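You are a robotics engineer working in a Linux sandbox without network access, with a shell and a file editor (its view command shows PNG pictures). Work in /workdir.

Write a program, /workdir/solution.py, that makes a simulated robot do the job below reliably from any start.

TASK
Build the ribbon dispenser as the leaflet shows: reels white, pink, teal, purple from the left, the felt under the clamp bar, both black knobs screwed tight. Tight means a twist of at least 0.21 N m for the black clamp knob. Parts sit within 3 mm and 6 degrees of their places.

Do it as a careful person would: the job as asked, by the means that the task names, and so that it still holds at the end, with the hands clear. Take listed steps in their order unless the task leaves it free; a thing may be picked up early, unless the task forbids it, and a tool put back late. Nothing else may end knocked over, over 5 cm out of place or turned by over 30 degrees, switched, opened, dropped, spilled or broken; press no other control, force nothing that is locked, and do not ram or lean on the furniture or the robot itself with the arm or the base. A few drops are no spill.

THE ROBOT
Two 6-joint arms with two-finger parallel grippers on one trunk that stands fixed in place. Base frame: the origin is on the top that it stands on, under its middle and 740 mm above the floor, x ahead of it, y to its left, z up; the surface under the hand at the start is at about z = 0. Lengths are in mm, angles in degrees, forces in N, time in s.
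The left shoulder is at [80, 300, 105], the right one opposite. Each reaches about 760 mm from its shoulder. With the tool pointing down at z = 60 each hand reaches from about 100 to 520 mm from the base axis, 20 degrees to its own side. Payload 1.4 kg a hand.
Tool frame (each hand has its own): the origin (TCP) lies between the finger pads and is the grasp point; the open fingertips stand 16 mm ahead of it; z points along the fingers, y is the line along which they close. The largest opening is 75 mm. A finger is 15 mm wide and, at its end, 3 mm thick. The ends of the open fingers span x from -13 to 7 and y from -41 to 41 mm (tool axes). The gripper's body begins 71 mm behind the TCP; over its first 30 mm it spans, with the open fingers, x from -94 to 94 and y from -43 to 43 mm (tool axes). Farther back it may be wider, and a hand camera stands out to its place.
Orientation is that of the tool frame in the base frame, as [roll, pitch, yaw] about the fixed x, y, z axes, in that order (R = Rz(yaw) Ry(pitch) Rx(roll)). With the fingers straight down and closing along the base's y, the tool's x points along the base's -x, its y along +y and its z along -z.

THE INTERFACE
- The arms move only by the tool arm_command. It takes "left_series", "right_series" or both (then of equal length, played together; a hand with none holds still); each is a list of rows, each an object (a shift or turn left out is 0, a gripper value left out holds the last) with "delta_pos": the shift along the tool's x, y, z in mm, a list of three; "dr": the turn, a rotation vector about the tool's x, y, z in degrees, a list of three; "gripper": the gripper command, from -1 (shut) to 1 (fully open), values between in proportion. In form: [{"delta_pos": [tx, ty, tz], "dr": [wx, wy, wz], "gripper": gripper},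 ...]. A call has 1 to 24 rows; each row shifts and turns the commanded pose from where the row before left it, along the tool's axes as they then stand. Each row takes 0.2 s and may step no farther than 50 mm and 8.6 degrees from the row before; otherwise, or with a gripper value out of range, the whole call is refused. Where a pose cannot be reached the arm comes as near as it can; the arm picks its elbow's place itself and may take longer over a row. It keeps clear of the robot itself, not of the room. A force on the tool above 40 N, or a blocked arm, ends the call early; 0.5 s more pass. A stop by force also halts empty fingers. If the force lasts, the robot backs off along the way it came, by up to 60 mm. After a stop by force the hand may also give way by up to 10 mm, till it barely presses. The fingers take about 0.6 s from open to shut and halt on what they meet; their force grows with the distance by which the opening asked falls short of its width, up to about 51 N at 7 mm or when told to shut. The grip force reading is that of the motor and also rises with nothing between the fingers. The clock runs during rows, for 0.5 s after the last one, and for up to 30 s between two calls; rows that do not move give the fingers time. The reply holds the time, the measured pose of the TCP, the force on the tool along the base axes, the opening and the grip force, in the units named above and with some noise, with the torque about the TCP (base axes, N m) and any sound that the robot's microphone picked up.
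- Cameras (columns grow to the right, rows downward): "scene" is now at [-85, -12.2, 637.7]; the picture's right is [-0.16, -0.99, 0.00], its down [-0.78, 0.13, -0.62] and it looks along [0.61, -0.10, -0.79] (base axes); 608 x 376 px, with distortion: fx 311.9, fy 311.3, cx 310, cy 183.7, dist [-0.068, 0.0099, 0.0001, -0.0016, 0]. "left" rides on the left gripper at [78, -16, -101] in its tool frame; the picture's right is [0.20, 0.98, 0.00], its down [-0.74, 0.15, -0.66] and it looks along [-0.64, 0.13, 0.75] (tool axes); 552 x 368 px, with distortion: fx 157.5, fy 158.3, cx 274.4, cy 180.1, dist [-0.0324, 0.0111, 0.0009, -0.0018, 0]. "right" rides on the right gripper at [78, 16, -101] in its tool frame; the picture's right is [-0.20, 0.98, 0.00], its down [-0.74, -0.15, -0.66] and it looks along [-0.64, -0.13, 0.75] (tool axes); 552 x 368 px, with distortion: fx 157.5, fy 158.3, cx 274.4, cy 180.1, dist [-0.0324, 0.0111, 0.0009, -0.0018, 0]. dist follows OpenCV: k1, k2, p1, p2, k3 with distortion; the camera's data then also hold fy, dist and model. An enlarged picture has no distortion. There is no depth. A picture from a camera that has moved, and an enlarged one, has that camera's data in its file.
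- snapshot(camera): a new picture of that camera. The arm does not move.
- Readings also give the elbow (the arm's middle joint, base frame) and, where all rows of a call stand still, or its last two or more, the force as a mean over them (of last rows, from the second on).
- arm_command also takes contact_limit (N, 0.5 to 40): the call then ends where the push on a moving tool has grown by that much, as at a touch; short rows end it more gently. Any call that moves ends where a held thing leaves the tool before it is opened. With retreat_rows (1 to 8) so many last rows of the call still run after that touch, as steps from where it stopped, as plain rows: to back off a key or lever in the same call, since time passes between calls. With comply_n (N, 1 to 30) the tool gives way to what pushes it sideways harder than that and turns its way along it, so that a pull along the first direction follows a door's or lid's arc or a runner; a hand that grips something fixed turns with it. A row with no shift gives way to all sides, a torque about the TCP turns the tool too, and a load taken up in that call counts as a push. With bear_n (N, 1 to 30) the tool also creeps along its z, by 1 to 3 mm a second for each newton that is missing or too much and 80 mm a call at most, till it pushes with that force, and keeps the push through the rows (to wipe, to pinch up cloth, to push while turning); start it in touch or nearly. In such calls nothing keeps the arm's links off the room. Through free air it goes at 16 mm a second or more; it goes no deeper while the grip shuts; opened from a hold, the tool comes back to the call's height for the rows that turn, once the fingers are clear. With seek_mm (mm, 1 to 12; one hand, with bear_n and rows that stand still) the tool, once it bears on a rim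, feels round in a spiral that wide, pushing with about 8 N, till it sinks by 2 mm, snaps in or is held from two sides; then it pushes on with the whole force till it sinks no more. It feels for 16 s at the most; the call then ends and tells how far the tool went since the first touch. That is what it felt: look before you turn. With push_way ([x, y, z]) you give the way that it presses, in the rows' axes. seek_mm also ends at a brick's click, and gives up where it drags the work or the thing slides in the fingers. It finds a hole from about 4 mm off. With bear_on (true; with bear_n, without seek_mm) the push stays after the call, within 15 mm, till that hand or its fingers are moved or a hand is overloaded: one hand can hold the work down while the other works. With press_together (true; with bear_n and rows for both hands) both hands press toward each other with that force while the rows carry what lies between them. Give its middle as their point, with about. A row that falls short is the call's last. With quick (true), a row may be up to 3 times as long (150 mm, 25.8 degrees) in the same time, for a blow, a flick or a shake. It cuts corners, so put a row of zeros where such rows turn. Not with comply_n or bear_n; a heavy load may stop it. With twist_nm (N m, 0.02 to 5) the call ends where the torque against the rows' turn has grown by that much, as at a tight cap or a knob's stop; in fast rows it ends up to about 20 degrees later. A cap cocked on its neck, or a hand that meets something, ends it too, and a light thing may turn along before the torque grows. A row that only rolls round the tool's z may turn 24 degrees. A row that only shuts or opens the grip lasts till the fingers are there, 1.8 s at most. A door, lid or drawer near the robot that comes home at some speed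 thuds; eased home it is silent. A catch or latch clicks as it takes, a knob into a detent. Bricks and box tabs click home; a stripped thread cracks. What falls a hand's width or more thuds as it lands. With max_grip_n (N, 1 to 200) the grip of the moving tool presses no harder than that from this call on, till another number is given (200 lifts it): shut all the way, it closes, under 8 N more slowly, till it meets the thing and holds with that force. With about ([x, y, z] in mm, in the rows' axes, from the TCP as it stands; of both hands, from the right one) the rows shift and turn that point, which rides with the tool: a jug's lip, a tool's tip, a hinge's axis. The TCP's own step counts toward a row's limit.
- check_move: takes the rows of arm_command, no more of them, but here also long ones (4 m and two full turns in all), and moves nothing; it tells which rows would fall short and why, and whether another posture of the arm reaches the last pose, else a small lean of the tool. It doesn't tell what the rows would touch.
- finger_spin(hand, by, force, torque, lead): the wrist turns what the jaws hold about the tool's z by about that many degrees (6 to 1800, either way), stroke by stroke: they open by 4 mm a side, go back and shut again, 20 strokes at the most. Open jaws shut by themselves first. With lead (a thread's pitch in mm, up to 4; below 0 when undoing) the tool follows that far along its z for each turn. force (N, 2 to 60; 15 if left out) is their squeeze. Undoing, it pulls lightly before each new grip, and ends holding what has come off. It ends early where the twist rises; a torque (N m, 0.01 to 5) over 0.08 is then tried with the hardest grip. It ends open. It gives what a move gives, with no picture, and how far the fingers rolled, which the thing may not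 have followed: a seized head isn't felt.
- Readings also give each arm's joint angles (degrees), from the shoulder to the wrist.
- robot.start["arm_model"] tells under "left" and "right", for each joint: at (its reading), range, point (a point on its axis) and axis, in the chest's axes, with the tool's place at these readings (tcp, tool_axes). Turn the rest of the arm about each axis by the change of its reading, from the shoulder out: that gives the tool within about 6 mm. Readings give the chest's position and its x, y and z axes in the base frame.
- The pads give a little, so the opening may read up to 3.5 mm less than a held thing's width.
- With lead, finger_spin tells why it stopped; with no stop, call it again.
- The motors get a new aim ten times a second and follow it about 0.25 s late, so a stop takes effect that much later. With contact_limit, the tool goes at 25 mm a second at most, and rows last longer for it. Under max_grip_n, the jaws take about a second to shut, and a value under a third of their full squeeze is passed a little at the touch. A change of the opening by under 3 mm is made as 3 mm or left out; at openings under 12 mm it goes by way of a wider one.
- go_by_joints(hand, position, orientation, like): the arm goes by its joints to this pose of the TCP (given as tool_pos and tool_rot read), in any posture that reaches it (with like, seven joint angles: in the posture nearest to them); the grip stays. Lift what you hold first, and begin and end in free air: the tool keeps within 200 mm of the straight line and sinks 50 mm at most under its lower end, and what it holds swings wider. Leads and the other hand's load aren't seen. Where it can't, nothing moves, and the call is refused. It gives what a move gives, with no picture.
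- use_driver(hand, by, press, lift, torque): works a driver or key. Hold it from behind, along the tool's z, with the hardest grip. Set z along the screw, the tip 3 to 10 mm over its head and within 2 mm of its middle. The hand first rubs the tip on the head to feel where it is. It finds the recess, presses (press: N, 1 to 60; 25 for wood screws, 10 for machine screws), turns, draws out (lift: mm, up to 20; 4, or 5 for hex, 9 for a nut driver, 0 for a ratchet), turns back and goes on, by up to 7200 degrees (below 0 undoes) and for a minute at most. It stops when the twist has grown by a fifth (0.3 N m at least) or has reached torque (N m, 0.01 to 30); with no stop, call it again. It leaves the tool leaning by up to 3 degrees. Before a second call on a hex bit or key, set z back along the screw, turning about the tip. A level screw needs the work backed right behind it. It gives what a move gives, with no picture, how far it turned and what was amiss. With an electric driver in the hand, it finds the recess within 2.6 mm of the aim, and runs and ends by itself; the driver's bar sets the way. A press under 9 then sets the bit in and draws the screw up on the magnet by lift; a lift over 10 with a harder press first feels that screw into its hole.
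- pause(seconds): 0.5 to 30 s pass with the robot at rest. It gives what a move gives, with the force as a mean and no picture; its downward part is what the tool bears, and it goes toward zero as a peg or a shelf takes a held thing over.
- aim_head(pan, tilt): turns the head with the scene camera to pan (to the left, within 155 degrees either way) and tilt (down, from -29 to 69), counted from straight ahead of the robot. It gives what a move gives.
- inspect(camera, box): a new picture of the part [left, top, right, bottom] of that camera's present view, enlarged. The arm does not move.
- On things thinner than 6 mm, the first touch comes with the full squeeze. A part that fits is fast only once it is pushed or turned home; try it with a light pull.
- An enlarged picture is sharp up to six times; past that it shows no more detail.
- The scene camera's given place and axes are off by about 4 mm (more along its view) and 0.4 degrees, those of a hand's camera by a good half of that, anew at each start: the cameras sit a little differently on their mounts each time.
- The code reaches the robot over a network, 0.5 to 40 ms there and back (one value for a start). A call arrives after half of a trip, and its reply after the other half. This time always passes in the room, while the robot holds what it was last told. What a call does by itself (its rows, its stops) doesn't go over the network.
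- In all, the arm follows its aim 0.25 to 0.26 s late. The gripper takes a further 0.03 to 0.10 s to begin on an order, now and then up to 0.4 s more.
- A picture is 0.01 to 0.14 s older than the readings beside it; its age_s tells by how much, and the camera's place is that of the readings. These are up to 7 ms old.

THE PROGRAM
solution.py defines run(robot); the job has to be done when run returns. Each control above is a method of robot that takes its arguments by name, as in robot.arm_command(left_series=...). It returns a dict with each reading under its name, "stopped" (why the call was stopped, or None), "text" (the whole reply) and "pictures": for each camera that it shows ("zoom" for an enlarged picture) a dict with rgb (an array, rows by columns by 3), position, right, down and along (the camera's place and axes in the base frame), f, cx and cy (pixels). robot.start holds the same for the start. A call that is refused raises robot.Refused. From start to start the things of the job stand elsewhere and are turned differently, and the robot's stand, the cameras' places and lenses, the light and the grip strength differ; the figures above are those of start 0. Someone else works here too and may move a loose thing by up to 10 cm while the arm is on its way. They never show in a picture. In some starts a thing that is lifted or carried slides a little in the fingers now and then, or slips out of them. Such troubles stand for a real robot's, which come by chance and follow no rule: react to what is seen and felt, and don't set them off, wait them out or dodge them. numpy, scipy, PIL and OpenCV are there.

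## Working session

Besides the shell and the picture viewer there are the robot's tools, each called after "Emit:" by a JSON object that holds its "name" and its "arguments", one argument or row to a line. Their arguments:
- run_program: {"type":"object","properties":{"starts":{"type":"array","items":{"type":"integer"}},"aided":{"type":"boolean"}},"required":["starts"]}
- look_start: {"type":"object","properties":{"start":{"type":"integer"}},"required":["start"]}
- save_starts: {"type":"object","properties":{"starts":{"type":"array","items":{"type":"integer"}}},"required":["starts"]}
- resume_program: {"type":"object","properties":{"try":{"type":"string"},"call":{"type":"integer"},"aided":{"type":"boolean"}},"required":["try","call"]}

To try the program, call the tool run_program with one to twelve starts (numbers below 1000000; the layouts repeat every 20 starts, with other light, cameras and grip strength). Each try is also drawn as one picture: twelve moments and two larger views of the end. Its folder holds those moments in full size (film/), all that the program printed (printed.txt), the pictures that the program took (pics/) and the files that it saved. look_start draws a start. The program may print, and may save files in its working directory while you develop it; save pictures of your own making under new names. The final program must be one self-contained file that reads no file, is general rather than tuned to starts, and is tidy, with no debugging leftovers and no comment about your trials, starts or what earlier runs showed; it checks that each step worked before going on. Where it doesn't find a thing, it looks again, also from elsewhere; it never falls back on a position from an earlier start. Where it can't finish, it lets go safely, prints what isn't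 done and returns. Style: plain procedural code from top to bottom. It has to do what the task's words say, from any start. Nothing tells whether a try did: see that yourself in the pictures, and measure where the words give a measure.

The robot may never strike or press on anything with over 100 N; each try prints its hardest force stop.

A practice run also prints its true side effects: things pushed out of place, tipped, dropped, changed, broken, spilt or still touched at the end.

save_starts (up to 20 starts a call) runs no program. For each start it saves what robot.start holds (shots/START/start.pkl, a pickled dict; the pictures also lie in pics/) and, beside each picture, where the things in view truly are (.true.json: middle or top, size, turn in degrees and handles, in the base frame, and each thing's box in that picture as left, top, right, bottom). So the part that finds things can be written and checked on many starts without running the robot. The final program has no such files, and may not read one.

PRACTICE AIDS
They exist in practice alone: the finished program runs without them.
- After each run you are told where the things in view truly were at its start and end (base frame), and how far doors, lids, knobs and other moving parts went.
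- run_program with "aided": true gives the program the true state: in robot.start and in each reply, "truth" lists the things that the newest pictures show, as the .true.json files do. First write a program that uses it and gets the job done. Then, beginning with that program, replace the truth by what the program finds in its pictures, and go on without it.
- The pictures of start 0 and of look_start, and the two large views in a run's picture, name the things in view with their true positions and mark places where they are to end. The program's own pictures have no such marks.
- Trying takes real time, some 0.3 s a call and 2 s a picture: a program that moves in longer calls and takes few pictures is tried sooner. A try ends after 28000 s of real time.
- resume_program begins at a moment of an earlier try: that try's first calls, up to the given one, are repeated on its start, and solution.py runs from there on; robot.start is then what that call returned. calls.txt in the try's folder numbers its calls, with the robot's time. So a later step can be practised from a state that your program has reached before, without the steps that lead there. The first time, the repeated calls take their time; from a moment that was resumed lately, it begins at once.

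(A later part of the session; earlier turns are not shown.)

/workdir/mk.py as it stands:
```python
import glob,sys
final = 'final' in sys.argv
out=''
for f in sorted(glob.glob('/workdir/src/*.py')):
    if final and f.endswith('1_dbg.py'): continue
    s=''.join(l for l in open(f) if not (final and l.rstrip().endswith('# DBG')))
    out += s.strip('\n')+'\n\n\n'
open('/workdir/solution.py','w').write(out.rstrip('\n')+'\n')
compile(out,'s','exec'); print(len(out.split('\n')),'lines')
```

```bash
cd /workdir && cat src/g_handle.py
```

```text
# ---------------------------------------------------------------- picking and placing

ROUGH, FINE = (6, 6, 6, 2.5, 2.5, 2.5), (2, 2, 2, 0.5, 0.5, 0.5)
LYING, SEATED = (3, 3, 3, 2, 2, 2), (1, 1, 2.5, 1.5, 1.5, 0.7)
SLIP = np.array([1, 0.3, 1, 0.4, 2.5, 0.4])    # a held part moves mostly between the pads, and turns about their normal
HALF_TURN, KNOB_TURNS = pose(z=180), [pose(z=turn) for turn in range(0, 360, 20)]

# Ways into an entry: poses counted from it, of which the first is still clear above it. A reel barely fits between
# its uprights, so one flange goes in first and presses its upright aside.
STRAIGHT = [[pose((0, 0, 4.5)), pose((0, 0, -5))]]
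FLANGE_FIRST = [[pose((0, side * y, z), -12 * side) for y, z in ((0, 10.5), (0, 3.3), (6.5, 2.8), (6.5, 2.8), (6.5, -6))]
                for side in (-1, 1)]


def tip_at(point, yaw, tilt):
    """The tool's pose with the middle of the fingertips' ends at point."""
    return pointing(point, yaw, tilt) @ pose((0, 0, -16))


def strip_handling(force, level, deep, let_go):
    """On its battens a strip can be taken with the fingertips below it; on a flat top it cannot."""
    return {"hands": ("left", "right"), "width": 22, "force": force, "open": 42, "entry": STUD_TOP - level, "let go": let_go,
            "grips": [tip_at((0, 24, tip + 0.1 * tilt), -90, tilt) for tip in (-deep, 0.5) for tilt in (5, 15, 25, 35)],
            "alike": [np.eye(4), HALF_TURN], "probes": [(0, -STUD_Y, 0), (0, STUD_Y, 0)], "tolerance": (0.9, 0.9),
            "ways in": STRAIGHT, "rests": 0}


HANDLING = {
    "felt": strip_handling(15, BASE_TOP, 4, (2.5, 8.5)),
    "bar": strip_handling(35, BASE_TOP + THICKNESS["felt"], 2, (-1.5, 4.5)),
    "knob": {"hands": ("right", "left"), "width": 26, "force": 35, "open": 44, "entry": STUD_TOP - CLAMP_TOP, "let go": (1, 7),
             "grips": [tip_at((0, 0, 2 + 0.1 * abs(tilt)), 0, tilt) for tilt in (5, 20, 35, -8, -20, -32, 48)],
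             "alike": [flip @ turn for flip in (np.eye(4), pose(KNOB_HEIGHT * UP, 180)) for turn in KNOB_TURNS],
             "probes": [(0, 0, 0)], "tolerance": (0.8, 0.8),
             "ways in": STRAIGHT, "rests": 5.7},
    "upright": {"hands": ("left", "right"), "width": 11.5, "force": 200, "open": 28, "entry": TAB, "let go": (-4.7, 1.3),
                "grips": [pointing((14, 0, 62), 0, tilt) for tilt in (25, 32, 40, 48)], "alike": [np.eye(4), HALF_TURN],
                "probes": [(-30, 0, 0), (30, 0, 0)], "tolerance": (0.7, 0.6), "ways in": STRAIGHT, "rests": 0},
    "reel": {"hands": ("right", "left"), "width": 29.5, "force": 30, "open": 46, "entry": 39.7, "let go": (8, 12),
             "grips": [tip_at((0, 0, tip), 0, tilt) for tip in (13, 20) for tilt in (25, 32, 40, 48)],
             "alike": [flip @ pose(y=turn) for flip in (np.eye(4), HALF_TURN) for turn in range(0, 360, 15)],
             "probes": [(-9, 0, -24), (9, 0, -24)], "tolerance": (1.5, 1.2), "ways in": FLANGE_FIRST, "rests": 0}}


def spare(cost, width, opening, force, grips):
    return {"cost": cost, "width": width, "open": opening, "force": force, "grips": grips}


# Grips for a part that has fallen and cannot be taken straight to its seat, and the ways to set it down afterwards.
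SPARE_GRIPS = {
    **{strip: [spare(10, thickness, 24, 15, [pose(MIDDLES[strip], y=y) @ tip_at((0, 24, 0), -90, 10) for y in (90, -90)])]
       for strip, thickness in THICKNESS.items()},
    "knob": [spare(10, 26, 44, 35, [tip_at(MIDDLES["knob"], 0, tilt) @ pose((0, 0, 6)) for tilt in (70, 85, -70)])],
    "upright": [spare(9, 11.5, 28, 200, [pose(MIDDLES["upright"]) @ pointing((0, 0, 0), 0, tilt) @ pose((0, 0, -28))
                                         for tilt in (50, -45, 0)]),
                spare(10, 55, 75, 35, [tip_at((0, 0, 72), 90, tilt) for tilt in (55, 45, -50, -40)]),
                spare(14, 59, 75, 35, [tip_at((0, 3 * np.sign(tilt), 3), 90, tilt) for tilt in (-90, -105, -120, 130)]),
                spare(15, 11.5, 28, 200, [pose(MIDDLES["upright"]) @ pointing((0, 0, 0), 0, tilt) @ pose((0, 0, -30))
                                          for tilt in (90, 135, -90, -135)]),
                spare(16, 55, 75, 35, [tip_at((0, 0, 68), 90, tilt) for tilt in (20, -20, 75, -75, 100)])],
    "reel": [spare(10, 51, 68, 20, [tip_at((0, -14.3 * np.sign(tilt), 0), 90, tilt) @ pose((0, 0, 9)) for tilt in (45, -45, 55)]),
             spare(12, 47, 68, 20, [tip_at((0, 0, -4), 90, tilt) for tilt in (0, -20)])]}
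STANDS = {**{strip: [resting(strip, y=y) for y in (0, 45, -45)] for strip in THICKNESS},
          "knob": [resting("knob", x) @ turn for x in (0, 35) for turn in KNOB_TURNS[:18 if x else 1]],
          "upright": [resting("upright", x, y) for x, y in ((0, 0), (90, 0), (-90, 0), (0, 90), (0, -90))],
          "reel": [resting("reel", x, y) for x in (0, 15, -15) for y in (0, 20, -20)]}


def standing(job):
    return [name for name, holder in job["holder"].items() if holder not in SIDE]


def place_hand(job, hand):
    """Find the hand's true pose from all that its camera sees."""
    return fit(job, [look(job, hand)], standing(job), {hand: ROUGH}, [(hand, standing(job))])


def cramped(arm, poses, wanted):
    """The cost of poses at which the joints have less room than wanted."""
    room = least_room(arm, poses)
    return 0.6 * max(0, wanted - room) + 3 * max(0, 2 - room)


def best_seat(job, hand, name, seat, grip):
    """How cramped the hand is when it puts the part in with this grip, and the seat: a knob's is turned to suit."""
    rule, base = HANDLING[kind_of(name)], job["frames"]["base"]
    seats = [seat @ turn for turn in KNOB_TURNS] if kind_of(name) == "knob" else [seat]
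    costs = [cramped(job["arms"][hand], [moved(base @ T @ grip, (0, 0, z)) for z in (0, rule["entry"] + 15)], 8)
             + 0.06 * (base @ T @ grip)[0, 0] for T in seats]
    return min(costs), seats[np.argmin(costs)]


def drawn_back(T, distance):
    """A tool pose moved upward, within the plane of its finger pads."""
    return moved(T, distance * unit(UP - T[2, 1] * T[:3, 1]))


def plan_grip(job, name, seat):
    """The best way to take a part: its merit, the hand, the kind of grip, the grip, and a turn of the part onto its like."""
    rule, lying = HANDLING[kind_of(name)], place_of(job, name)
    best, shoulders = (-30,), solids_of({}, [make_body("robot", SHOULDERS, [])])
    for hold in [rule] + SPARE_GRIPS[kind_of(name)]:
        for rank, hand in enumerate(rule["hands"]):
            arm, things = job["arms"][hand], obstacles(job, hand, BOARDS + (name,))
            boards = obstacles(job, hand, [n for n in job["holder"] if n not in BOARDS])
            for order, grip in enumerate(hold["grips"]):
                most = -hold.get("cost", 0) - 1.5 * rank - 0.3 * order
                if most < best[0]:
                    break
                cost, goal = best_seat(job, hand, name, seat, grip) if hold is rule else (0, None)
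                for turn in rule["alike"]:
                    T = lying @ turn @ grip
                    aim = job["frames"]["base"] @ goal @ grip if hold is rule else pointing((0, 0, 0), -30 * SIDE[hand])
                    merit = most - cost - 0.005 * np.linalg.norm(gap(T, aim)[3:])
                    if T[2, 2] > -0.5 or merit < best[0]:
                        continue
                    merit -= cramped(arm, [T, drawn_back(T, 45)], 6)
                    if merit > best[0]:
                        clear = clearance(job, hand, [T, drawn_back(T, 25)], things, hold["open"], False)
                        merit -= max(0, 8 - clear) + max(0, -clear)
                        merit -= 2 * max(0, 1 - clearance(job, hand, [T], boards, hold["open"]))
                        merit -= 0.15 * max(0, 10 - clearance(job, hand, [T], shoulders, hold["open"], False))
                    if merit > best[0] and clear_of_robot(job, hand, T):
                        best = merit, hand, hold, grip, turn
    log(job, 'PLAN', name, round(best[0], 1), *([best[1], 'cost', best[2].get('cost', 0), 'tilt', round(180 - lean(best[3])), 'pick', step_between(pointing((0, 0, 0)), lying @ best[4] @ best[3])[3:]] if len(best) > 1 else []))  # DBG
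    return best


def clear_way(job, hand):
    """Send the other hand aside."""
    other = "left" if hand == "right" else "right"
    if SIDE[other] * job["frames"][other][1, 3] < 400:
        park(job, other)


def see_lying(job, hand, name):
    views, before = [look(job, hand, corners_of(job, name), 15)], job["frames"][name]
    for scale in (1, 3):
        if fit(job, views, standing(job), {hand: FINE, name: scale * np.array(LYING)}, [(name, [name])])[name] > 0.45 + 0.05 * scale:
            return
        job["frames"][name] = before
    raise Failed(f"{name} is not where it was")


def grips(job, hand):
    """Whether the fingers stand as far apart as the grip in use wants them."""
    return abs(job["arms"][hand]["opening"] - job["hold"]["width"]) < max(4, 0.16 * job["hold"]["width"])


def see_held(job, hand, name):
    """Find the part in the hand. If it is not where it was, it may have slid down and swung between the pads."""
    if not grips(job, hand):
        raise Failed(f"{name} is not in the hand")
    frames, views, trials = job["frames"], [look(job, hand, corners_of(job, name), 15)], []
    down, before = -frames[hand][2, :3] * (1, 0, 1), frames["slip"]
    for slide, swing in [(0, 0)] + [(slide, swing) for slide in (6, 18) for swing in (0, -15, 15, -30, 30)]:
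        frames["slip"] = pose(slide * down, y=swing) @ before
        met = fit(job, views, [name], {"slip": (4 if slide else 2.5) * SLIP}, [("slip", [name])])[name]
        trials.append((met - 0.08 * bool(slide), frames["slip"]))
        if met > 0.76 and not slide:
            break
    met, best = max(trials, key=lambda trial: trial[0])
    frames["slip"] = best if met > 0.5 else before
    if met <= 0.5:
        raise Failed(f"{name} has slipped")


def take(job, name, seat):
    """Pick a loose part up, if possible with a grip that suits its seat."""
    frames, plan = job["frames"], plan_grip(job, name, seat)
    if len(plan) == 1:
        raise Failed(f"no way to take hold of {name}")
    _, hand, job["hold"], grip, turn = plan
    frames[name] = frames[name] @ turn
    clear_way(job, hand)
    travel(job, hand, drawn_back(frames[name] @ grip, 45), job["hold"]["open"])
    place_hand(job, hand)
    for height in (22, 0):
        see_lying(job, hand, name)
        reach(job, hand, drawn_back(frames[name] @ grip, height), 1.2, tries=2 if height else 3)
    see_lying(job, hand, name)
    if np.linalg.norm(gap(frames[hand], frames[name] @ grip)[:3]) > 1.8:
        reach(job, hand, frames[name] @ grip)
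    log(job, 'GRIP', name, step_between(frames[name] @ grip, frames[hand]))  # DBG
    set_grip(job, hand, 0, job["hold"]["force"])
    hand_over(job, name, hand)
    reach(job, hand, moved(frames[hand], (0, 0, 30)), tries=1)
    see_held(job, hand, name)
    log(job, 'HELD', name, step_between(inv(grip), frames["slip"] @ frames[name]))  # DBG


def plan_rest(job, name, seat):
    """A pose on the free table to set the held part down in, and from which it is easy to take again."""
    hand, base, grip = job["holder"][name], job["frames"]["base"], tool_for(job, name, pose())
    spots = [(base[0, 3] / 2 - 8, y, 0) for y in (0, 60, -60, 120, -120)]
    spots += [carry(base, (x, 505 * SIDE[hand], 0)) for x in (40, -30)]
    others, options = obstacles(job, hand) + solids_of({}, [make_body("robot", SHOULDERS, [])]), []
    for stand in sorted((T for T in STANDS[kind_of(name)] if (T @ grip)[2, 2] < -0.45), key=lambda T: lean(T) // 10):
        for yaw in range(0, 360, 30):
            merit, best = -12, None
            for rank, spot in enumerate(spots):
                T = pose(spot, z=yaw) @ stand
                here = -0.1 * rank - cramped(job["arms"][hand], [T @ grip, moved(T @ grip, (0, 0, 40))], 8)
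                if here > merit:
                    here -= 0.3 * max(0, 25 - clearance(job, hand, [T @ grip], others, 75, False))
                    here -= 2 * max(0, -1 - clearance(job, hand, [T @ grip], []))
                if here > merit and clear_of_robot(job, hand, T @ grip):
                    merit, best = here, T
            if best is not None:
                there = {**job, "frames": {**job["frames"], name: best}, "holder": {**job["holder"], name: None}}
                options.append((merit + plan_grip(there, name, seat)[0], best))
        if options and max(merit for merit, _ in options) > -4:
            break
    if not options:
        raise Failed(f"no place to set {name} down")
    merit, T = max(options, key=lambda option: option[0])
    log(job, 'REST', name, round(merit, 1), step_between(pose(), T), 'tool', step_between(pointing((0, 0, 0)), T @ grip)[3:])  # DBG
    return T


def set_down(job, name, seat):
    """Set the held part down on the table, and draw the hand away."""
    hand, T = job["holder"][name], plan_rest(job, name, seat)
    clear_way(job, hand)
    travel(job, hand, moved(tool_for(job, name, T), (0, 0, 25)))
    place_hand(job, hand)
    see_held(job, hand, name)
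    for height in (8, -1.5):
        reach(job, hand, moved(tool_for(job, name, T), (0, 0, height)), 1.5, 4, tries=2)
    set_grip(job, hand, job["arms"][hand]["opening"] + 18)
    job["frames"][name], job["holder"][name] = T, None
    reach(job, hand, drawn_back(job["frames"][hand], 45), tries=1)


def built_up(job):
    return ["base"] + [name for name, holder in job["holder"].items() if holder == "base"]


def look_at_seat(job, hand, name, seat):
    """Views of a part near its seat, with the base around it. A strip's far end is seen by the head."""
    base = job["frames"]["base"]
    if name in THICKNESS:
        return [look(job, hand, carry(base @ seat, np.vstack(prism(rectangle(65, 60, 40, 60), 0, 40, 2)))),
                look(job, "scene", carry(base @ seat, np.vstack(prism(rectangle(22, 45, 8, -75), 0, 40, 2))))]
    around = np.vstack(prism(rectangle(58, 50, 5, np.clip(seat[1, 3], -80, 80)), BASE_TOP, BASE_TOP + 1, 2))
    return [look(job, hand, np.vstack([corners_of(job, name), carry(base, around)]))]


def watch(job, hand, name, seat):
    """Find the held part and the base in the same pictures. Returns how far its probe points are from their places."""
    built, probes = built_up(job), HANDLING[kind_of(name)]["probes"]
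    met = fit(job, look_at_seat(job, hand, name, seat), built + [name], {hand: FINE, "slip": SLIP},
              [(hand, built), ("slip", [name])])
    if met[name] < 0.66:
        see_held(job, hand, name)
    if max(met[n] for n in built if kind_of(n) in ("base", "upright")) < 0.5:
        raise Failed("the base is not where it was")
    return carry(inv(job["frames"]["base"] @ seat) @ place_of(job, name), probes) - probes


def steer(job, hand, name, goal, lead=None, detour=(), share=1.0, stride=4.0):
    """Take the held part toward goal (in the base's frame), with the steps of a detour laid over the way.

    The command leads the arm by lead, or by as much as it does now."""
    arm, frames = job["arms"][hand], job["frames"]
    miss = gap(frames[hand], tool_for(job, name, frames["base"] @ goal))
    aim = bridged(arm["read"], share * miss + (gap(arm["read"], arm["aim"]) if lead is None else lead))
    whole = gap(arm["aim"], aim)
    way = [bridged(arm["aim"], whole * k / len(detour) + step) for k, step in enumerate(detour, 1)]
    if send(job, hand, way + [aim], stride):
        raise Failed(f"{name} met something")


def line_up(job, hand, name, hover):
    """Bring the held part to hover. It arrives by the same stroke each time, so that the joints' friction repeats."""
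    across = unit(np.cross(UP, job["frames"][hand][:3, 3] - job["arms"][hand]["point"][0]))
    stroke = [np.r_[10 * UP + 4 * across, 1.5, 1.5, 2], np.r_[10 * UP, 0, 0, 0]]
    watch(job, hand, name, hover)
    share = 1.0
    for _ in range(6):
        steer(job, hand, name, hover, detour=stroke, share=share)
        miss = watch(job, hand, name, hover)
        aside = np.max(np.abs(miss[:, :2]) / HANDLING[kind_of(name)]["tolerance"])
        log(job, 'MISS', step_between(job["frames"]["base"] @ hover, place_of(job, name)), round(aside, 1), 'hover', 0)  # DBG
        if aside < 1 and np.abs(miss[:, 2]).max() < 2.5:
            break
        share = 0.7 if np.abs(miss).max() < 2.5 else 1.0


def dip(job, hand, name, way):
    """Lead the part along a way into its entry. Returns whether it went in."""
    for goal in way:
        steer(job, hand, name, goal)
    miss = watch(job, hand, name, way[-1])
    log(job, 'MISS', step_between(job["frames"]["base"] @ way[-1], place_of(job, name)), round(miss[:, 2].max(), 1), 'dip', 0)  # DBG
    if 3 <= miss[:, 2].max() < 4.6:
        steer(job, hand, name, way[-1])
        miss = watch(job, hand, name, way[-1])
        log(job, 'MISS', step_between(job["frames"]["base"] @ way[-1], place_of(job, name)), round(miss[:, 2].max(), 1), 'dip', 0)  # DBG
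    return miss[:, 2].max() < 3 and np.abs(miss[:, :2]).max() < 4


def lower(job, hand, name, seat, lead):
    """Lower the part that has entered; where it catches, sway it slowly under a light push. Returns whether it is down."""
    rule, frames, stuck = HANDLING[kind_of(name)], job["frames"], 0
    height = step_between(frames["base"] @ seat, place_of(job, name))[2]
    for step in range(12):
        goal = moved(seat, (0, 0, max(height - (6 if stuck else 11), rule["let go"][0])))
        if step:
            lead = lead + gap(frames[hand], tool_for(job, name, frames["base"] @ goal)) * (0.6, 0.6, 0, 0.6, 0.3, 0.6)
        turn = 90 + 35 * (stuck // 2) * (-1) ** stuck
        sway = [np.r_[carry(pose(z=turn + 170 * k), (4, 0, 0)), 0, 0, 0.8 * (-1) ** (k + stuck)] for k in range(2) if stuck]
        steer(job, hand, name, goal, lead, sway, stride=0.8 if stuck else 4)
        now = watch(job, hand, name, seat)[:, 2].max()
        log(job, 'MISS', step_between(job["frames"]["base"] @ seat, place_of(job, name)), round(now, 1), 'lower', stuck)  # DBG
        if now < rule["let go"][1] + 0.3 * stuck:
            return True
        stuck, height = stuck + 1 if height - now < 1.5 else 0, now
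        if stuck > 4:
            break
    return False


def insert(job, hand, name, seat):
    """Feed the held part into its seat. Where it catches, lift it and try again a little to the side."""
    arm, rule = job["arms"][hand], HANDLING[kind_of(name)]
    for attempt in range(8):
        dither = carry(pose(z=137 * attempt), (0.35 * ((attempt + 1) // 3), 0, rule["entry"]))
        hover, *way = [seat @ moved(T, dither) for T in rule["ways in"][attempt % len(rule["ways in"])]]
        line_up(job, hand, name, hover)
        above, lead = arm["aim"], gap(arm["read"], arm["aim"])
        if dip(job, hand, name, way) and lower(job, hand, name, seat, lead):
            return
        if send(job, hand, [lifted(arm, arm["aim"], above[2, 3] + 8, 0), above], 4):
            break
    raise Failed(f"{name} does not go in")


def see_seated(job, hand, name, seat):
    """How far the part is from its seat: mm sideways, mm too high, and degrees of tilt; endless if it is not seen."""
    probes, before = HANDLING[kind_of(name)]["probes"], job["frames"][name]
    met = fit(job, look_at_seat(job, hand, name, seat), built_up(job), {hand: FINE, name: SEATED},
              [(hand, ["base"]), (name, [name])])
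    T = inv(seat) @ job["frames"][name]
    log(job, 'FINAL', name, step_between(pose(), T), round(met[name], 2))  # DBG
    if met[name] < 0.5:
        job["frames"][name] = before
        return np.inf, np.inf, np.inf
    return np.linalg.norm(T[:2, 3]), np.max((carry(T, probes) - probes)[:, 2]), lean(T)


def sits(job, hand, name, seat):
    """Whether a part that no hand holds has come to rest in its seat. If so, it belongs to the base from now on."""
    rests = HANDLING[kind_of(name)]["rests"]
    job["frames"][name], job["holder"][name] = moved(seat, (0, 0, rests)), "base"
    aside, high, tilt = see_seated(job, hand, name, seat)
    if aside > 2 or high > rests + 2.2 or tilt > 4:
        hand_over(job, name, None)
    return job["holder"][name] == "base"


def put_in(job, name, seat):
    """Carry the held part to its seat, let it go there, and see that it has come to rest as it should."""
    rule, frames, hand = HANDLING[kind_of(name)], job["frames"], job["holder"][name]
    seat = best_seat(job, hand, name, seat, tool_for(job, name, pose()))[1]
    clear_way(job, hand)
    travel(job, hand, tool_for(job, name, moved(frames["base"] @ seat, (0, 0, rule["entry"] + rule["ways in"][0][0][2, 3] + 11))))
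    see_held(job, hand, name)
    place_hand(job, hand)
    insert(job, hand, name, seat)
    set_grip(job, hand, rule["width"] + 9)
    hand_over(job, name, None)
    move(job, hand, moved(frames[hand], (0, 0, 42 if kind_of(name) == "upright" else 30)), stride=8)
    if not sits(job, hand, name, seat):
        raise Failed(f"{name} is not down in its place")
```

```bash
cd /workdir && cat src/h_screw.py src/i_find.py src/j_main.py
```

```text
# ---------------------------------------------------------------- screwing the knobs down

TIGHT_READING = 0.55    # N m as read: about 0.1 of it is the wrist's friction, the rest is twice the least twist asked


def plan_strokes(job, name):
    """The hand that can turn the knob farthest in one stroke, the yaw at which a stroke begins, and its angle."""
    centre, best = place_of(job, name)[:3, 3], (0,)
    for hand, arm in job["arms"].items():
        things, free = obstacles(job, hand, [n for n in job["holder"] if n in (name, "felt", "bar")]), 0
        for yaw in range(-210, 211, 15):
            poses = [pointing(centre + (0, 0, z), yaw) for z in (21, 60)]
            outward = centre - arm["point"][0]
            fine = (abs(yaw - np.degrees(np.arctan2(outward[1], outward[0]))) < 130 and least_room(arm, poses) > 5
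                    and clearance(job, hand, poses[:1], things, 40, False) > 8)
            free = free + 1 if fine else 0
            angle = min(180, (free - 1) // 2 * 30)
            merit = angle - 0.05 * np.linalg.norm(outward) + 0.01 * free
            if angle >= 60 and merit > best[0]:
                best = merit, hand, yaw - ((free - 1) * 15 - angle) / 2, angle
    log(job, 'STROKES', name, best)  # DBG
    if not best[0]:
        raise Failed(f"no hand can turn {name}")
    return best[1:]


def roll(job, hand, angle, pace, **options):
    """Turn the tool about its z. Returns the twist that it then exerts, and whether the torque stopped it."""
    arm, count = job["arms"][hand], int(np.ceil(abs(angle) / pace))
    reply = take_reading(job, job["robot"].arm_command(**{hand + "_series": [{"dr": [0, 0, angle / count]}] * count}, **options))
    arm["aim"] = arm["read"] if reply["stopped"] or "out of reach" in reply["text"] else arm["aim"] @ pose(z=angle)
    log(job, 'roll', round(angle), reply[hand + "_moment"], reply[hand + "_contact_force"], arm["opening"], (reply["stopped"] or '')[:60])  # DBG
    return reply[hand + "_moment"][2], bool(reply["stopped"])


def screw_down(job, name, seat):
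    """Turn the knob down stroke by stroke, till it is on the bar and bears the twist."""
    frames = job["frames"]
    hand, first, angle = plan_strokes(job, name)

    def above_knob(height):
        return pointing(carry(frames["base"] @ seat, (0, 0, frames[name][2, 3] - seat[2, 3] + height)), first)

    def turned():
        return (first - heading(frames[hand] @ pointing((0, 0, 0))) + 60) % 360 - 60

    clear_way(job, hand)
    travel(job, hand, above_knob(50), 42)
    place_hand(job, hand)
    reach(job, hand, above_knob(35), tries=1)
    for _ in range(int(3600 / angle)):
        aside, high, tilt = see_seated(job, hand, name, seat @ pose(z=heading(frames[name]) - heading(seat)))
        if aside > 2.5 or high > 9:
            if frames[name][2, 3] - seat[2, 3] > 4.5:
                hand_over(job, name, None)
            raise Failed(f"{name} is not on its stud")
        reach(job, hand, above_knob(20.5), 1.3)
        if set_grip(job, hand, 0, 200 if high < 2.2 else 30) < 20:
            raise Failed(f"the fingers missed {name}")
        if high > 4:
            send(job, hand, [moved(job["arms"][hand]["aim"], (0, 0, -3))])
        twist, held = roll(job, hand, angle, 12, twist_nm=0.2)
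        firm = 0
        while held and firm < 2 and turned() < angle + 6:
            twist = roll(job, hand, 3, 3)[0]
            firm = firm + 1 if twist > TIGHT_READING else 0
            held = twist > 0.1 or high < 1.2
        set_grip(job, hand, 42)
        if firm == 2:
            reach(job, hand, moved(frames[hand], (0, 0, 30)), tries=1)
            if see_seated(job, hand, name, seat @ pose(z=heading(frames[name]) - heading(seat)))[1] > 2:
                raise Failed(f"{name} is jammed above the bar")
            log(job, 'TIGHT', name, twist)  # DBG
            return
        roll(job, hand, -turned(), 16)
    raise Failed(f"{name} does not get tight")


# ---------------------------------------------------------------- finding the things

# A part's colour against the table's: red over green, blue over green and brightness, all as logarithms.
COLOURS = {"base": (0.32, -0.44, -0.42), "rack": (0.14, -0.28, -0.25), "tray": (0.14, -0.28, -0.25),
           "felt": (-0.56, -0.46, -0.8), "bar": (0.01, 0.02, -0.2), "knob": (0.0, 0.05, -1.35),
           "upright": (0.34, -0.46, -0.8), "white": (0.01, 0.0, -0.05), "pink": (0.57, 0.27, -0.55),
           "teal": (-1.05, 0.04, -1.0), "purple": (0.33, 0.7, -0.65)}

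# The ways that a part can rest on a level support, each with the angle after which it looks the same again; and the
# ways that it can lie after a fall, leaning on something.
RESTS = {"base": [(pose(), 360)], "rack": [(pose(z=-90), 180)], "tray": [(pose(), 180)],
         "felt": [(pose(), 180)], "bar": [(pose(), 180)],
         "knob": [(pose(), 1), (pose((0, 0, 3), y=28), 360), (resting("knob", y=90), 180)],
         "upright": [(pose((0, 0, -8)), 180), (resting("upright", x=90), 360)],
         "reel": [(resting("reel"), 180), (resting("reel", x=77), 360)]}
TUMBLES = {**{strip: [resting(strip, x, y) for x in (0, 5, 10, 16) for y in (0, 90)] for strip in THICKNESS},
           "knob": [resting("knob", x) for x in (15, 30, 45, 60, 75)],
           "upright": [resting("upright", x, y) for x in range(0, 90, 18)
                       for y in np.linspace(0, 360, round(20 * np.cos(np.radians(x))), endpoint=False)],
           "reel": [moved(resting("reel", x), (0, 0, z)) for x in range(0, 91, 15) for z in (0, 45)]}
OUTLOOKS = [("left", pointing((270, -130, 190), -90, 30), (150, -330)), ("right", pointing((270, 130, 190), 90, 30), (150, 330)),
            ("right", pointing((330, -380, 170), -10, 15), (380, -400)), ("left", pointing((330, 300, 170), 0, 15), (380, 300)),
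            ("left", pointing((370, 20, 160), -35, 15), (400, 0))]
TABLE_CELLS = [(x, y) for y in (0, 220, -220, 440, -440) for x in (380, 160)]


def from_above(job, views):
    """Views from one place, redrawn as if the camera looked straight down, with a pixel for each mm of the table."""
    camera = chained(job["frames"], views[0]["chain"])
    x, y = np.meshgrid(np.arange(-40, 680), np.arange(760, -760, -1))
    table = carry(inv(camera), np.c_[x.ravel(), y.ravel(), np.zeros(x.size)])
    canvas = np.zeros((*x.shape, 3), np.uint8)
    for view in views:
        pixels = np.where(table[:, 2:] > 20, project(view, table), -9).reshape(*x.shape, 2).astype(np.float32)
        cv2.remap(view["rgb"], pixels, None, cv2.INTER_LINEAR, canvas, cv2.BORDER_TRANSPARENT)
    picture = {"rgb": canvas, "f": camera[2, 3], "cx": camera[0, 3] + 40.5, "cy": 760.5 - camera[1, 3]}
    view = make_view(picture, views[0]["chain"] + [inv(camera) @ pose(camera[:3, 3], x=180)])
    red, green, blue = np.log(view["smooth"] + 8).transpose(2, 0, 1)
    tints = np.dstack([red - green, blue - green, (red + green + blue) / 3])
    near = np.s_[260:-260:4, 100:480:4]
    off_boards = support(job, "table", np.c_[x[near].ravel(), y[near].ravel()]).reshape(x[near].shape) == 0
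    middle = tints[near][canvas[near].any(axis=2) & off_boards]
    low, high = np.percentile(middle[:, 2], (65, 92))
    view["tints"] = tints - np.median(middle[(middle[:, 2] >= low) & (middle[:, 2] <= high)], axis=0)
    view["bare"] = 1 / (1 + (np.linalg.norm(view["tints"][:, :, :2], axis=2) / 0.16) ** 4)
    return view


def likeness(job, view, name):
    """How well each pixel has the part's colour: the hue counts most. Pixels that show another known part do not."""
    colour = np.array(COLOURS[name.split()[0]], np.float32)
    depth, (u, v) = np.linalg.norm(colour[:2]), unit(colour[:2])
    axes = np.array([(u, v, 0), (-v, u, 0), (0, 0, 1)]).T / (0.1 + 0.35 * depth, 0.1 + 0.12 * depth, 0.45 - 0.25 * colour[2])
    alike = 1 / (1 + np.sum(((view["tints"] - colour) @ axes.astype(np.float32)) ** 2, axis=2) ** 2)
    others = [body_of(job, other) for other in standing(job) if other != name and kind_of(other) == kind_of(name)]
    for _, points, _, _ in solids_of(job["frames"], others):
        pixels = project(view, carry(inv(chained(job["frames"], view["chain"])), points))
        cv2.fillConvexPoly(alike, cv2.convexHull(pixels.astype(np.int32)), 0.25)
    return alike


def pixel_values(image, spots, *layer):
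    row, column = (np.clip(spots[..., k] + 0.5, 0, image.shape[-1 - k] - 1).astype(int) for k in (1, 0))
    return image[(*layer, row, column)]


def colour_fit(view, name, alike, outline):
    """How well the inside of an outline has the part's colour. For some, that colour must also end at the outline."""
    if kind_of(name) in ("rack", "tray", "knob"):
        outward = (7 if name not in BOARDS else 10) * unit(outline - outline.mean(axis=-2, keepdims=True))
        around = pixel_values(view["bare"], outline + outward) if name in BOARDS else 1 - pixel_values(alike, outline + outward)
        return np.sqrt(np.minimum(1, 1.7 * np.mean(pixel_values(alike, outline - outward) * around, axis=-1)))
    trios = np.random.default_rng(0).integers(outline.shape[-2], size=(3, 40))
    return np.sqrt(pixel_values(alike, sum(outline[..., pick, :] for pick in trios) / 3).mean(axis=-1))


def support(job, name, places):
    """The height of the table or board at these places."""
    level = np.zeros(len(places))
    boards = [body_of(job, board) for board in BOARDS if board in job["holder"] and name not in BOARDS]
    for planes, _, _, high in solids_of(job["frames"], boards):
        sides = planes[np.abs(planes[:, 2]) < 0.5]
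        level = np.where(np.all(places @ sides[:, :2].T + sides[:, 3] < 0, axis=1), np.maximum(level, high[2]), level)
    return np.where(level > 4, np.maximum(level, BATTEN_TOP), level) if name in THICKNESS else level


def guess_poses(job, view, name, alike, rest, period, centre):
    """For each turn of the resting part, its likeliest place around centre, with a score for its edges and colour."""
    shifts = np.stack(np.meshgrid(*[np.arange(-120.0, 121, 4)] * 2), axis=2).reshape(-1, 2)
    for other in standing(job):
        if other != name and (other in BOARDS) == (name in BOARDS):
            apart = np.linalg.norm(centre + shifts - place_of(job, other)[:2, 3], axis=1)
            shifts = shifts[apart > (150 if name in BOARDS else 20)]
    shifts = np.c_[shifts, support(job, name, centre + shifts)]
    form, distances, guesses = SHAPES[kind_of(name)], edge_distances(view)[:, 1:-1, 1:-1], []
    size = np.linalg.norm(carry(rest, form["edges"][:, :3])[:, :2], axis=1).max()
    for yaw in np.arange(0, period, np.clip(400 / size, 3, 20)):
        T = pose((*centre, 0), z=yaw) @ rest
        body = make_body(name, form, ["shift", T])
        pixels, normals, weights, slopes = visible_edges({**job["frames"], "shift": pose()}, view, body, [], ["shift"])
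        if len(pixels) < 10:
            continue
        pick = np.searchsorted(np.cumsum(weights), np.linspace(0.005, 0.995, 64) * weights.sum())
        pixels, slopes = pixels[pick], slopes[pick, :, :3]
        turn = np.round(np.degrees(np.arctan2(normals[pick, 1], normals[pick, 0])) / 15).astype(int) % 12
        middles = pixels.mean(axis=0) + (shifts @ slopes.mean(axis=0).T)[:, None] + circle(6, count=4)
        likely = shifts if name in BOARDS else shifts[pixel_values(alike, middles).max(axis=1) > 0.3]
        if len(likely):
            outlines = pixels + (likely @ slopes.reshape(-1, 3).T).reshape(len(likely), -1, 2)
            edges = np.mean(1 / (1 + (pixel_values(distances, outlines, turn) / 3.5) ** 2), axis=1)
            best = np.argsort(-edges)[:len(edges) if name in BOARDS else 60]
            score = edges[best] * colour_fit(view, name, alike, outlines[best])
            guesses.append((score.max(), moved(T, likely[best[score.argmax()]])))
    return guesses


def judge_pose(job, view, name, alike, T, loose):
    """Refine a guessed pose, on its support or loose in space. Returns how well it then fits (0 to 1), and the pose."""
    middle, others = carry(T, MIDDLES[kind_of(name)]), scenery(job)
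    shift, swing = pose(middle), 6 if 15 < lean(T) < 80 else 0.3
    spread = 4, 4, 6 if name == "base" else 0.5, swing, swing, 5.0
    if loose:
        sight = chained(job["frames"], view["chain"])[:3, 3] - middle
        shift[:3, :3], spread = Rotation.align_vectors([sight], [UP])[0].as_matrix(), (4, 4, 12, 7, 7, 7.0)
    frames, spreads = {**job["frames"], "shift": shift}, {"shift": np.array(spread)}
    body = make_body(name, SHAPES[kind_of(name)], ["shift", inv(shift) @ T])
    for _ in range(2 * loose):
        search(frames, [view], [body], others, spreads, 1000)
    met = refine(frames, [view], [body], others, spreads, {"shift": shift})[0][name]
    pixels, _, weights, _ = visible_edges(frames, view, body, others)
    seen = weights.sum() / max(1, visible_edges(frames, view, body, [])[2].sum())
    merit = met * colour_fit(view, name, alike, pixels) * min(1, 0.35 + seen) * (1 - lean(T) / 900) if len(pixels) > 10 else 0.0
    rivals = [body_of(job, n) for n in standing(job) if n != name and (n in BOARDS) == (name in BOARDS)]
    if separation(solids_of(frames, [body]), solids_of(frames, rivals)) < -6:
        merit = 0.0
    log(job, '   guess', name, loose, round(met, 2), round(seen, 2), round(merit, 2), step_between(pose(), chained(frames, body["chain"])))  # DBG
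    return merit - 0.04 * loose, chained(frames, body["chain"])


def locate(job, view, name, cells, loose):
    """The best fit of the part around these places in a view from above: resting on its support, or lying anyhow."""
    alike, results, kind = likeness(job, view, name), [(0.0, None)], kind_of(name)
    for rests in [RESTS[kind] + [(T, 360) for T in TUMBLES[kind]]] if loose else [[rest] for rest in RESTS[kind]]:
        guesses, chosen = [g for cell in cells for rest in rests for g in guess_poses(job, view, name, alike, *rest, cell)], []
        for _, T in sorted(guesses, key=lambda guess: -guess[0])[:300]:
            if len(chosen) < (16 if loose else 4) and all(np.linalg.norm(gap(T, A) * (1, 1, 1, 0.5, 0.5, 0.5)) > 9 for A in chosen):
                chosen.append(T)
        if loose:
            chosen += [place_of(job, name)] + [moved(job["frames"]["base"] @ seat, (0, 0, z)) for what, seat in STEPS
                                               if kind_of(what) == kind for z in (0, HANDLING[kind]["entry"])]
        results += [judge_pose(job, view, name, alike, T, loose) for T in chosen]
    return max(results, key=lambda result: result[0])


def survey(job):
    """A sharp view of the whole table from the head, joined from enlarged pictures."""
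    width, height = job["whole"]["scene"]["size"]
    boxes = [[int(x * width), int(y * height), int((x + 0.36) * width), int((y + 0.36) * height)]
             for y in (0.29, 0.64) for x in (0.0, 0.32, 0.64)]
    pictures = [job["robot"].inspect(camera="scene", box=box)["pictures"]["zoom"] for box in boxes]
    return from_above(job, [make_view(picture, ["scene"]) for picture in pictures])


def overview(job, hand, spot):
    """A view from above, taken by a hand's camera."""
    clear_way(job, hand)
    travel(job, hand, spot, 75)
    place_hand(job, hand)
    width, height = job["whole"][hand]["size"]
    boxes = [[int(x * width), 0, int((x + 0.55) * width), int(0.55 * height)] for x in (0.0, 0.45, 0.225)]
    pictures = [job["robot"].inspect(camera=hand, box=box)["pictures"]["zoom"] for box in boxes]
    return from_above(job, [look(job, hand)] + [make_view(picture, job["whole"][hand]["chain"]) for picture in pictures])


def spot_in(job, view, name, least):
    """Look for a thing in a view from above: where it was, near there, then all over the table. Notes where it lies."""
    least, known = least + (0.1 if kind_of(name) in ("knob", "base") else 0), name in job["holder"]
    results = [judge_pose(job, view, name, likeness(job, view, name), place_of(job, name), False) if known else (0.0, None)]
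    if results[0][0] < least + 0.1:
        ways = (False, True) if known and name not in BOARDS else (False,)
        results += [locate(job, view, name, [usual_place(job, name)], loose) for loose in ways]
    if max(merit for merit, _ in results) < least + 0.1:
        results.append(locate(job, view, name, TABLE_CELLS, False))
    merit, T = max(results, key=lambda result: result[0])
    log(job, 'SPOT', name, round(merit, 2), T is not None and step_between(pose(), T))  # DBG
    job['merit'] = merit  # DBG
    if merit > least:
        job["frames"][name], job["holder"][name] = T, None
    return merit > least


def usual_place(job, name):
    """Where to begin looking for a thing: where it was last, else on its board, which lies beside the base."""
    board, side = ("tray", -1) if kind_of(name) in ("tray", "knob", "reel") else ("rack", 1)
    for known in (name, board):
        if known in job["holder"] and (name != "base" or known == name):
            return place_of(job, known)[:2, 3]
    return np.array([300.0, -60]) if name == "base" else carry(job["frames"]["base"], (0, 290 * side, 0))[:2]


def face_table(job):
    """Turn the head to the middle of the table."""
    take_reading(job, job["robot"].aim_head(pan=0, tilt=52))
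    picture = job["robot"].snapshot(camera="scene")["pictures"]["scene"]
    job["frames"]["scene"], job["whole"]["scene"] = camera_pose(picture), make_view(picture, ["scene"])


def take_stock(job):
    """With the arms aside, find the base, the boards and the loose parts that the head can see."""
    for hand in SIDE:
        park(job, hand)
    frames, view = job["frames"], survey(job)
    if spot_in(job, view, "base", 0.62):
        frames["scene"] = moved(frames["scene"], (0, 0, -frames["base"][2, 3]))
        frames["base"] = pose((*frames["base"][:2, 3], 0), z=heading(frames["base"]))
    elif "base" not in job["holder"]:
        raise Failed("the base is not to be seen")
    job["lost"] = [name for name in ("rack", "tray", *PARTS) if not job["holder"].get(name) and not spot_in(job, view, name, 0.55 if name in BOARDS else 0.62)]
    shot(job, view, [body_of(job, n) for n in job["holder"]], scenery(job))  # DBG


def outlook_over(place):
    """The hand on the side of a place on the table, and a pose from which its camera sees that place."""
    hand = "left" if place[1] > 0 else "right"
    shoulder = np.array([SHOULDER_X, SHOULDER_Y * SIDE[hand]])
    outward = place - shoulder
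    spot = shoulder + unit(outward) * np.clip(np.linalg.norm(outward) - 130, 185, 400)
    return hand, pointing((*spot, 160), np.degrees(np.arctan2(outward[1], outward[0])), 10)


def look_closer(job, name):
    """Look at a part with a hand's camera; for a lost one, from one side after the other. Returns that hand."""
    near, lost = usual_place(job, name), name in job["lost"]
    outlooks = [outlook[:2] for outlook in sorted(OUTLOOKS, key=lambda outlook: np.linalg.norm(outlook[2] - near))]
    outlooks.insert(0 if name in job["holder"] else 1, outlook_over(near))
    for hand, spot in outlooks:
        view = overview(job, hand, spot)
        found = spot_in(job, view, name, 0.55)
        shot(job, view, [body_of(job, n) for n in job["holder"]], scenery(job))  # DBG
        if found or not lost:
            job["lost"] = [other for other in job["lost"] if other != name]
            return hand
    raise Failed(f"{name} is nowhere to be seen")


# ---------------------------------------------------------------- the job

def get_ready(job):
    """Raise the hands, place their cameras on them, and swing them aside."""
    for hand, side in SIDE.items():
        start = job["frames"][hand]
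        move(job, hand, moved(start, (-20, 0, 150 - start[2, 3])))
        for x, y in ((200, 440), (150, 490), (270, 400)):
            move(job, hand, pointing((x, y * side, 150), 0, 12))
            if calibrate_mount(job, hand):
                break
    face_table(job)


def next_of(job, kind, tries):
    """Of the like parts that are not done: the one begun with, unless it keeps failing, else the nearest to the base."""
    def rank(name):
        far = np.inf if name in job["lost"] else np.linalg.norm(gap(job["frames"]["base"], place_of(job, name))[:3])
        return not job["holder"].get(name), tries.count(name) // 3, -tries.count(name), far
    return min((name for name in PARTS if name.split()[0] == kind and name not in job["done"]), key=rank)


def back_off(job):
    """Draw the hands up out of the work, and let go of what is no longer held."""
    for hand, arm in job["arms"].items():
        for name in load_of(job, hand):
            if arm["opening"] < 3:
                hand_over(job, name, None)
        if not load_of(job, hand) and arm["opening"] < 42:
            set_grip(job, hand, 42)
        if job["frames"][hand][2, 3] < 135:
            move(job, hand, drawn_back(job["frames"][hand], 45), stride=8)


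def fetch(job, name, seat, doubted):
    """Get a loose part into a hand so that it can go to its seat, turning it over on the table as often as that takes."""
    for _ in range(4):
        if doubted:
            hand = look_closer(job, name)
            lying, seated = place_of(job, name), job["frames"]["base"] @ moved(seat, HANDLING[kind_of(name)]["rests"] * UP)
            if np.linalg.norm(gap(lying, seated)[:3]) < 6 and sits(job, hand, name, seat):
                return
            job["frames"][name] = lying
        take(job, name, seat)
        if job["hold"] is HANDLING[kind_of(name)]:
            return
        set_down(job, name, seat)
        doubted = True
    raise Failed(f"{name} cannot be set upright")


def mount(job, kind, seat):
    """Put a part of this kind into its seat. After a mishap, look at everything anew and try again."""
    tries = []
    while len(tries) < 8:
        name = next_of(job, kind, tries)
        try:
            if tries:
                back_off(job)
                if job["holder"].get(name) in SIDE and (len(tries) % 2 == 0 or job["hold"] is not HANDLING[kind_of(name)]):
                    set_down(job, name, seat)
                take_stock(job)
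            if not job["holder"].get(name):
                fetch(job, name, seat, name in tries + job["lost"])
            if job["holder"][name] in SIDE:
                put_in(job, name, seat)
            if kind == "knob":
                screw_down(job, name, seat)
            return name
        except job["mishaps"] as mishap:
            log(job, 'MISHAP', mishap)  # DBG
            for c in ('scene', 'left', 'right'): shot(job, look(job, c), [], [])  # DBG
            checkpoint(job, f'mishap{job["nshot"]}')  # DBG
            print(f"Trying again: {mishap}")
            tries.append(name)
    raise Failed(f"{name} could not be put in")


def check_work(job):
    """With the hands aside, look the dispenser over. A part that has left its seat counts as loose again."""
    for hand in SIDE:
        park(job, hand)
    built = built_up(job)
    unfastened = {name: SEATED for name in built if kind_of(name) in ("upright", "reel")}
    met = fit(job, [look(job, "scene", corners_of(job, *built))], built, {"scene": FINE, **unfastened}, [("scene", built)])
    log(job, 'WORK', {k: round(float(v), 2) for k, v in met.items()})  # DBG
    for name in unfastened:
        if met[name] < 0.3:
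            hand_over(job, name, None)
            del job["done"][name]


def build(job):
    """Take the steps that are not done, in the leaflet's order."""
    for step, (kind, seat) in enumerate(STEPS):
        if step not in job["done"].values():
            name = mount(job, kind, seat)
            job["done"][name], job["frames"][name] = step, seat
            checkpoint(job, name.replace(' ', ''))  # DBG


def give_up(job):
    """Put down what is held and take the hands away from the work."""
    try:
        back_off(job)
        for hand in SIDE:
            for name in load_of(job, hand):
                set_down(job, name, pose())
            park(job, hand)
    except job["mishaps"] as mishap:
        print("While making room:", mishap)
        for hand in SIDE:
            set_grip(job, hand, 60)


def run(robot):
    job = begin(robot)
    try:
        get_ready(job)
        for _ in range(3):
            take_stock(job)
            build(job)
            check_work(job)
            if len(job["done"]) == len(PARTS):
                break
    except job["mishaps"] as mishap:
        log(job, 'FAILED', mishap)  # DBG
        print("Stopped:", mishap)
        give_up(job)
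    undone = [name for name in PARTS if name not in job["done"]]
    print("Not done: " + ", ".join(undone) if undone else "The dispenser is built.")
```

```bash
cd /workdir && cat inject.py exp_drop.py show.sh st.py ed.py
```

```text
import numpy as np
class Dropper:
    """Practice only: lets go of the held thing somewhere on a long carry."""
    def __init__(self, robot, seed): self.robot=robot; self.armed=False; self.rng=np.random.default_rng(seed); self.last=robot.start; self.dropped=0
    def __getattr__(self, k): return getattr(self.robot, k)
    def arm_command(self, **kw):
        hand='left' if 'left_series' in kw else 'right'; rows=kw[hand+'_series']
        far=sum(np.linalg.norm(r.get('delta_pos',[0,0,0])) for r in rows)
        w=self.last[hand+'_gripper_width']
        if self.armed and far>120 and self.last[hand+'_grasp_force']>8 and w>5:
            self.armed=False; self.dropped+=1
            steps=np.cumsum([np.linalg.norm(r['delta_pos'])+5 for r in rows]); k=int(np.searchsorted(steps,self.rng.uniform(0,steps[-1])))
            k=min(max(k,0),len(rows)-1); rows=[dict(r) for r in rows[:k+2]]; rows[k]['gripper']=(w+5)/37.5-1
            self.robot.arm_command(**{hand+'_series':rows})
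            self.robot.arm_command(**{hand+'_series':[{'gripper':-1}]})
            self.last=dict(self.robot.pause(seconds=1)); self.last['stopped']='the held thing left the tool (injected)'
            return self.last
        self.last=self.robot.arm_command(**kw); return self.last
from exp import *
from inject import Dropper
import os,re
def record(job,name,tag):
    for hand in SIDE: park(job,hand)
    T=job['robot'].snapshot(camera='scene')['truth']
    view=survey(job); shot(job,view,[],[]); n=job['nshot']
    key={'felt':'felt','bar':'bar'}.get(name,name.split()[0])
    c=[t for t in T if key in t['name'] and 'board' not in t['name']]
    known=[place_of(job,k)[:2,3] for k in job['holder'] if kind_of(k)==kind_of(name)]+job['gone'].get(key,[])
    c=sorted(c,key=lambda t:-min([np.linalg.norm(np.array(t['centre'][:2])-k) for k in known]+[999]))
    t=c[0] if c else None; m=None
    if t:
        job['gone'].setdefault(key,[]).append(np.array(t['centre'][:2]))
        try:
            v=overview(job,*outlook_over(np.array(t['centre'][:2]))); shot(job,v,[],[]); m=job['nshot']
        except job['mishaps'] as e: log(job,'no overview',e)
    log(job,'DROP',name,n,m,t and {k:t[k] for k in t if k in('centre','yaw','foot_top_z','size')})
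    job['records'].append(dict(name=name,head=n,hand=m,truth=t,came=job['came from'])); pickle.dump(job['records'],open('drops.pkl','wb'))
def drop(job,kind,seat):
    name=min((n for n in job['holder'] if n.split()[0]==kind and job['holder'][n] is None),key=lambda n:np.linalg.norm(gap(job['frames']['base'],place_of(job,n))[:3]))
    try:
        take(job,name,seat); job['robot'].armed=True; put_in(job,name,seat)
    except job['mishaps'] as e: log(job,'MISHAP',e)
    job['robot'].armed=False
    del job['holder'][name]; job['done'].pop(name,None)
    back_off(job,True); record(job,name,'')
def run(robot):
    seed=int(re.search(r'start(\d+)',os.getcwd()).group(1)); rng=np.random.default_rng(seed)
    job=begin(Dropper(robot,seed)); get_ready(job); take_stock(job); job['gone']={}; job['records']=[]
    ups=[4,5,6,7,8]
    for _ in range(rng.integers(0,4)):
        step=ups.pop(0); name=mount(job,'upright',STEPS[step][1]); job["done"][name], job["frames"][name] = step, STEPS[step][1]
    plan=[('upright',ups[0]),(REEL_ORDER[seed%4],9+seed%4),(('felt','bar')[seed%2],seed%2),('knob',2+seed%2),('upright',ups[1]),(REEL_ORDER[(seed+2)%4],9+(seed+2)%4)]
    for kind,step in plan:
        try: drop(job,kind,STEPS[step][1])
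        except Exception as e: log(job,'ERROR',repr(e))
#!/bin/bash
# usage: show.sh pattern [dir]
d=${2:-$(ls -d /workdir/runs/* | tail -1)}; echo $d; grep -E "$1" $d/log.txt | cut -c1-${W:-150}
import sys,re,glob
for d in sorted(glob.glob('runs/'+sys.argv[1]+'*')):
    out=[]; n=0; st=0; name=None; t0=0
    for l in open(d+'/log.txt'):
        w=l.split()
        if len(w)<2: continue
        if w[1]=='PLAN':
            name=w[2][:2]; n=0; st=0; t0=float(w[0])
        if w[1]=='MISS': n+=1; st+=int(w[-1])>0
        if w[1]=='CHECKPOINT' and 'mishap' not in l: out.append(f"{name}{n}"+(f"s{st}" if st else '')+f"/{float(w[0])-t0:.0f}")
        if w[1]=='MISHAP': out.append('['+' '.join(w[2:])+f' @{w[0]}]')
        if w[1]=='FAILED': out.append('FAILED')
    print(d[5:],' '.join(out))
def sub(path, old, new, n=1):
    path='/workdir/src/'+path if '/' not in path else path
    s=open(path).read()
    assert s.count(old)>=1, (path, old)
    assert n!=1 or s.count(old)==1, (path, old, s.count(old))
    open(path,'w').write(s.replace(old,new))
def between(path, a, b, new):
    path='/workdir/src/'+path
    s=open(path).read(); i=s.index(a); j=s.index(b,i) if b else len(s)
    open(path,'w').write(s[:i]+new+s[j:])
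```

```bash
cd /workdir && python3 mk.py && cp -r src src_035
```

```text
1722 lines
```

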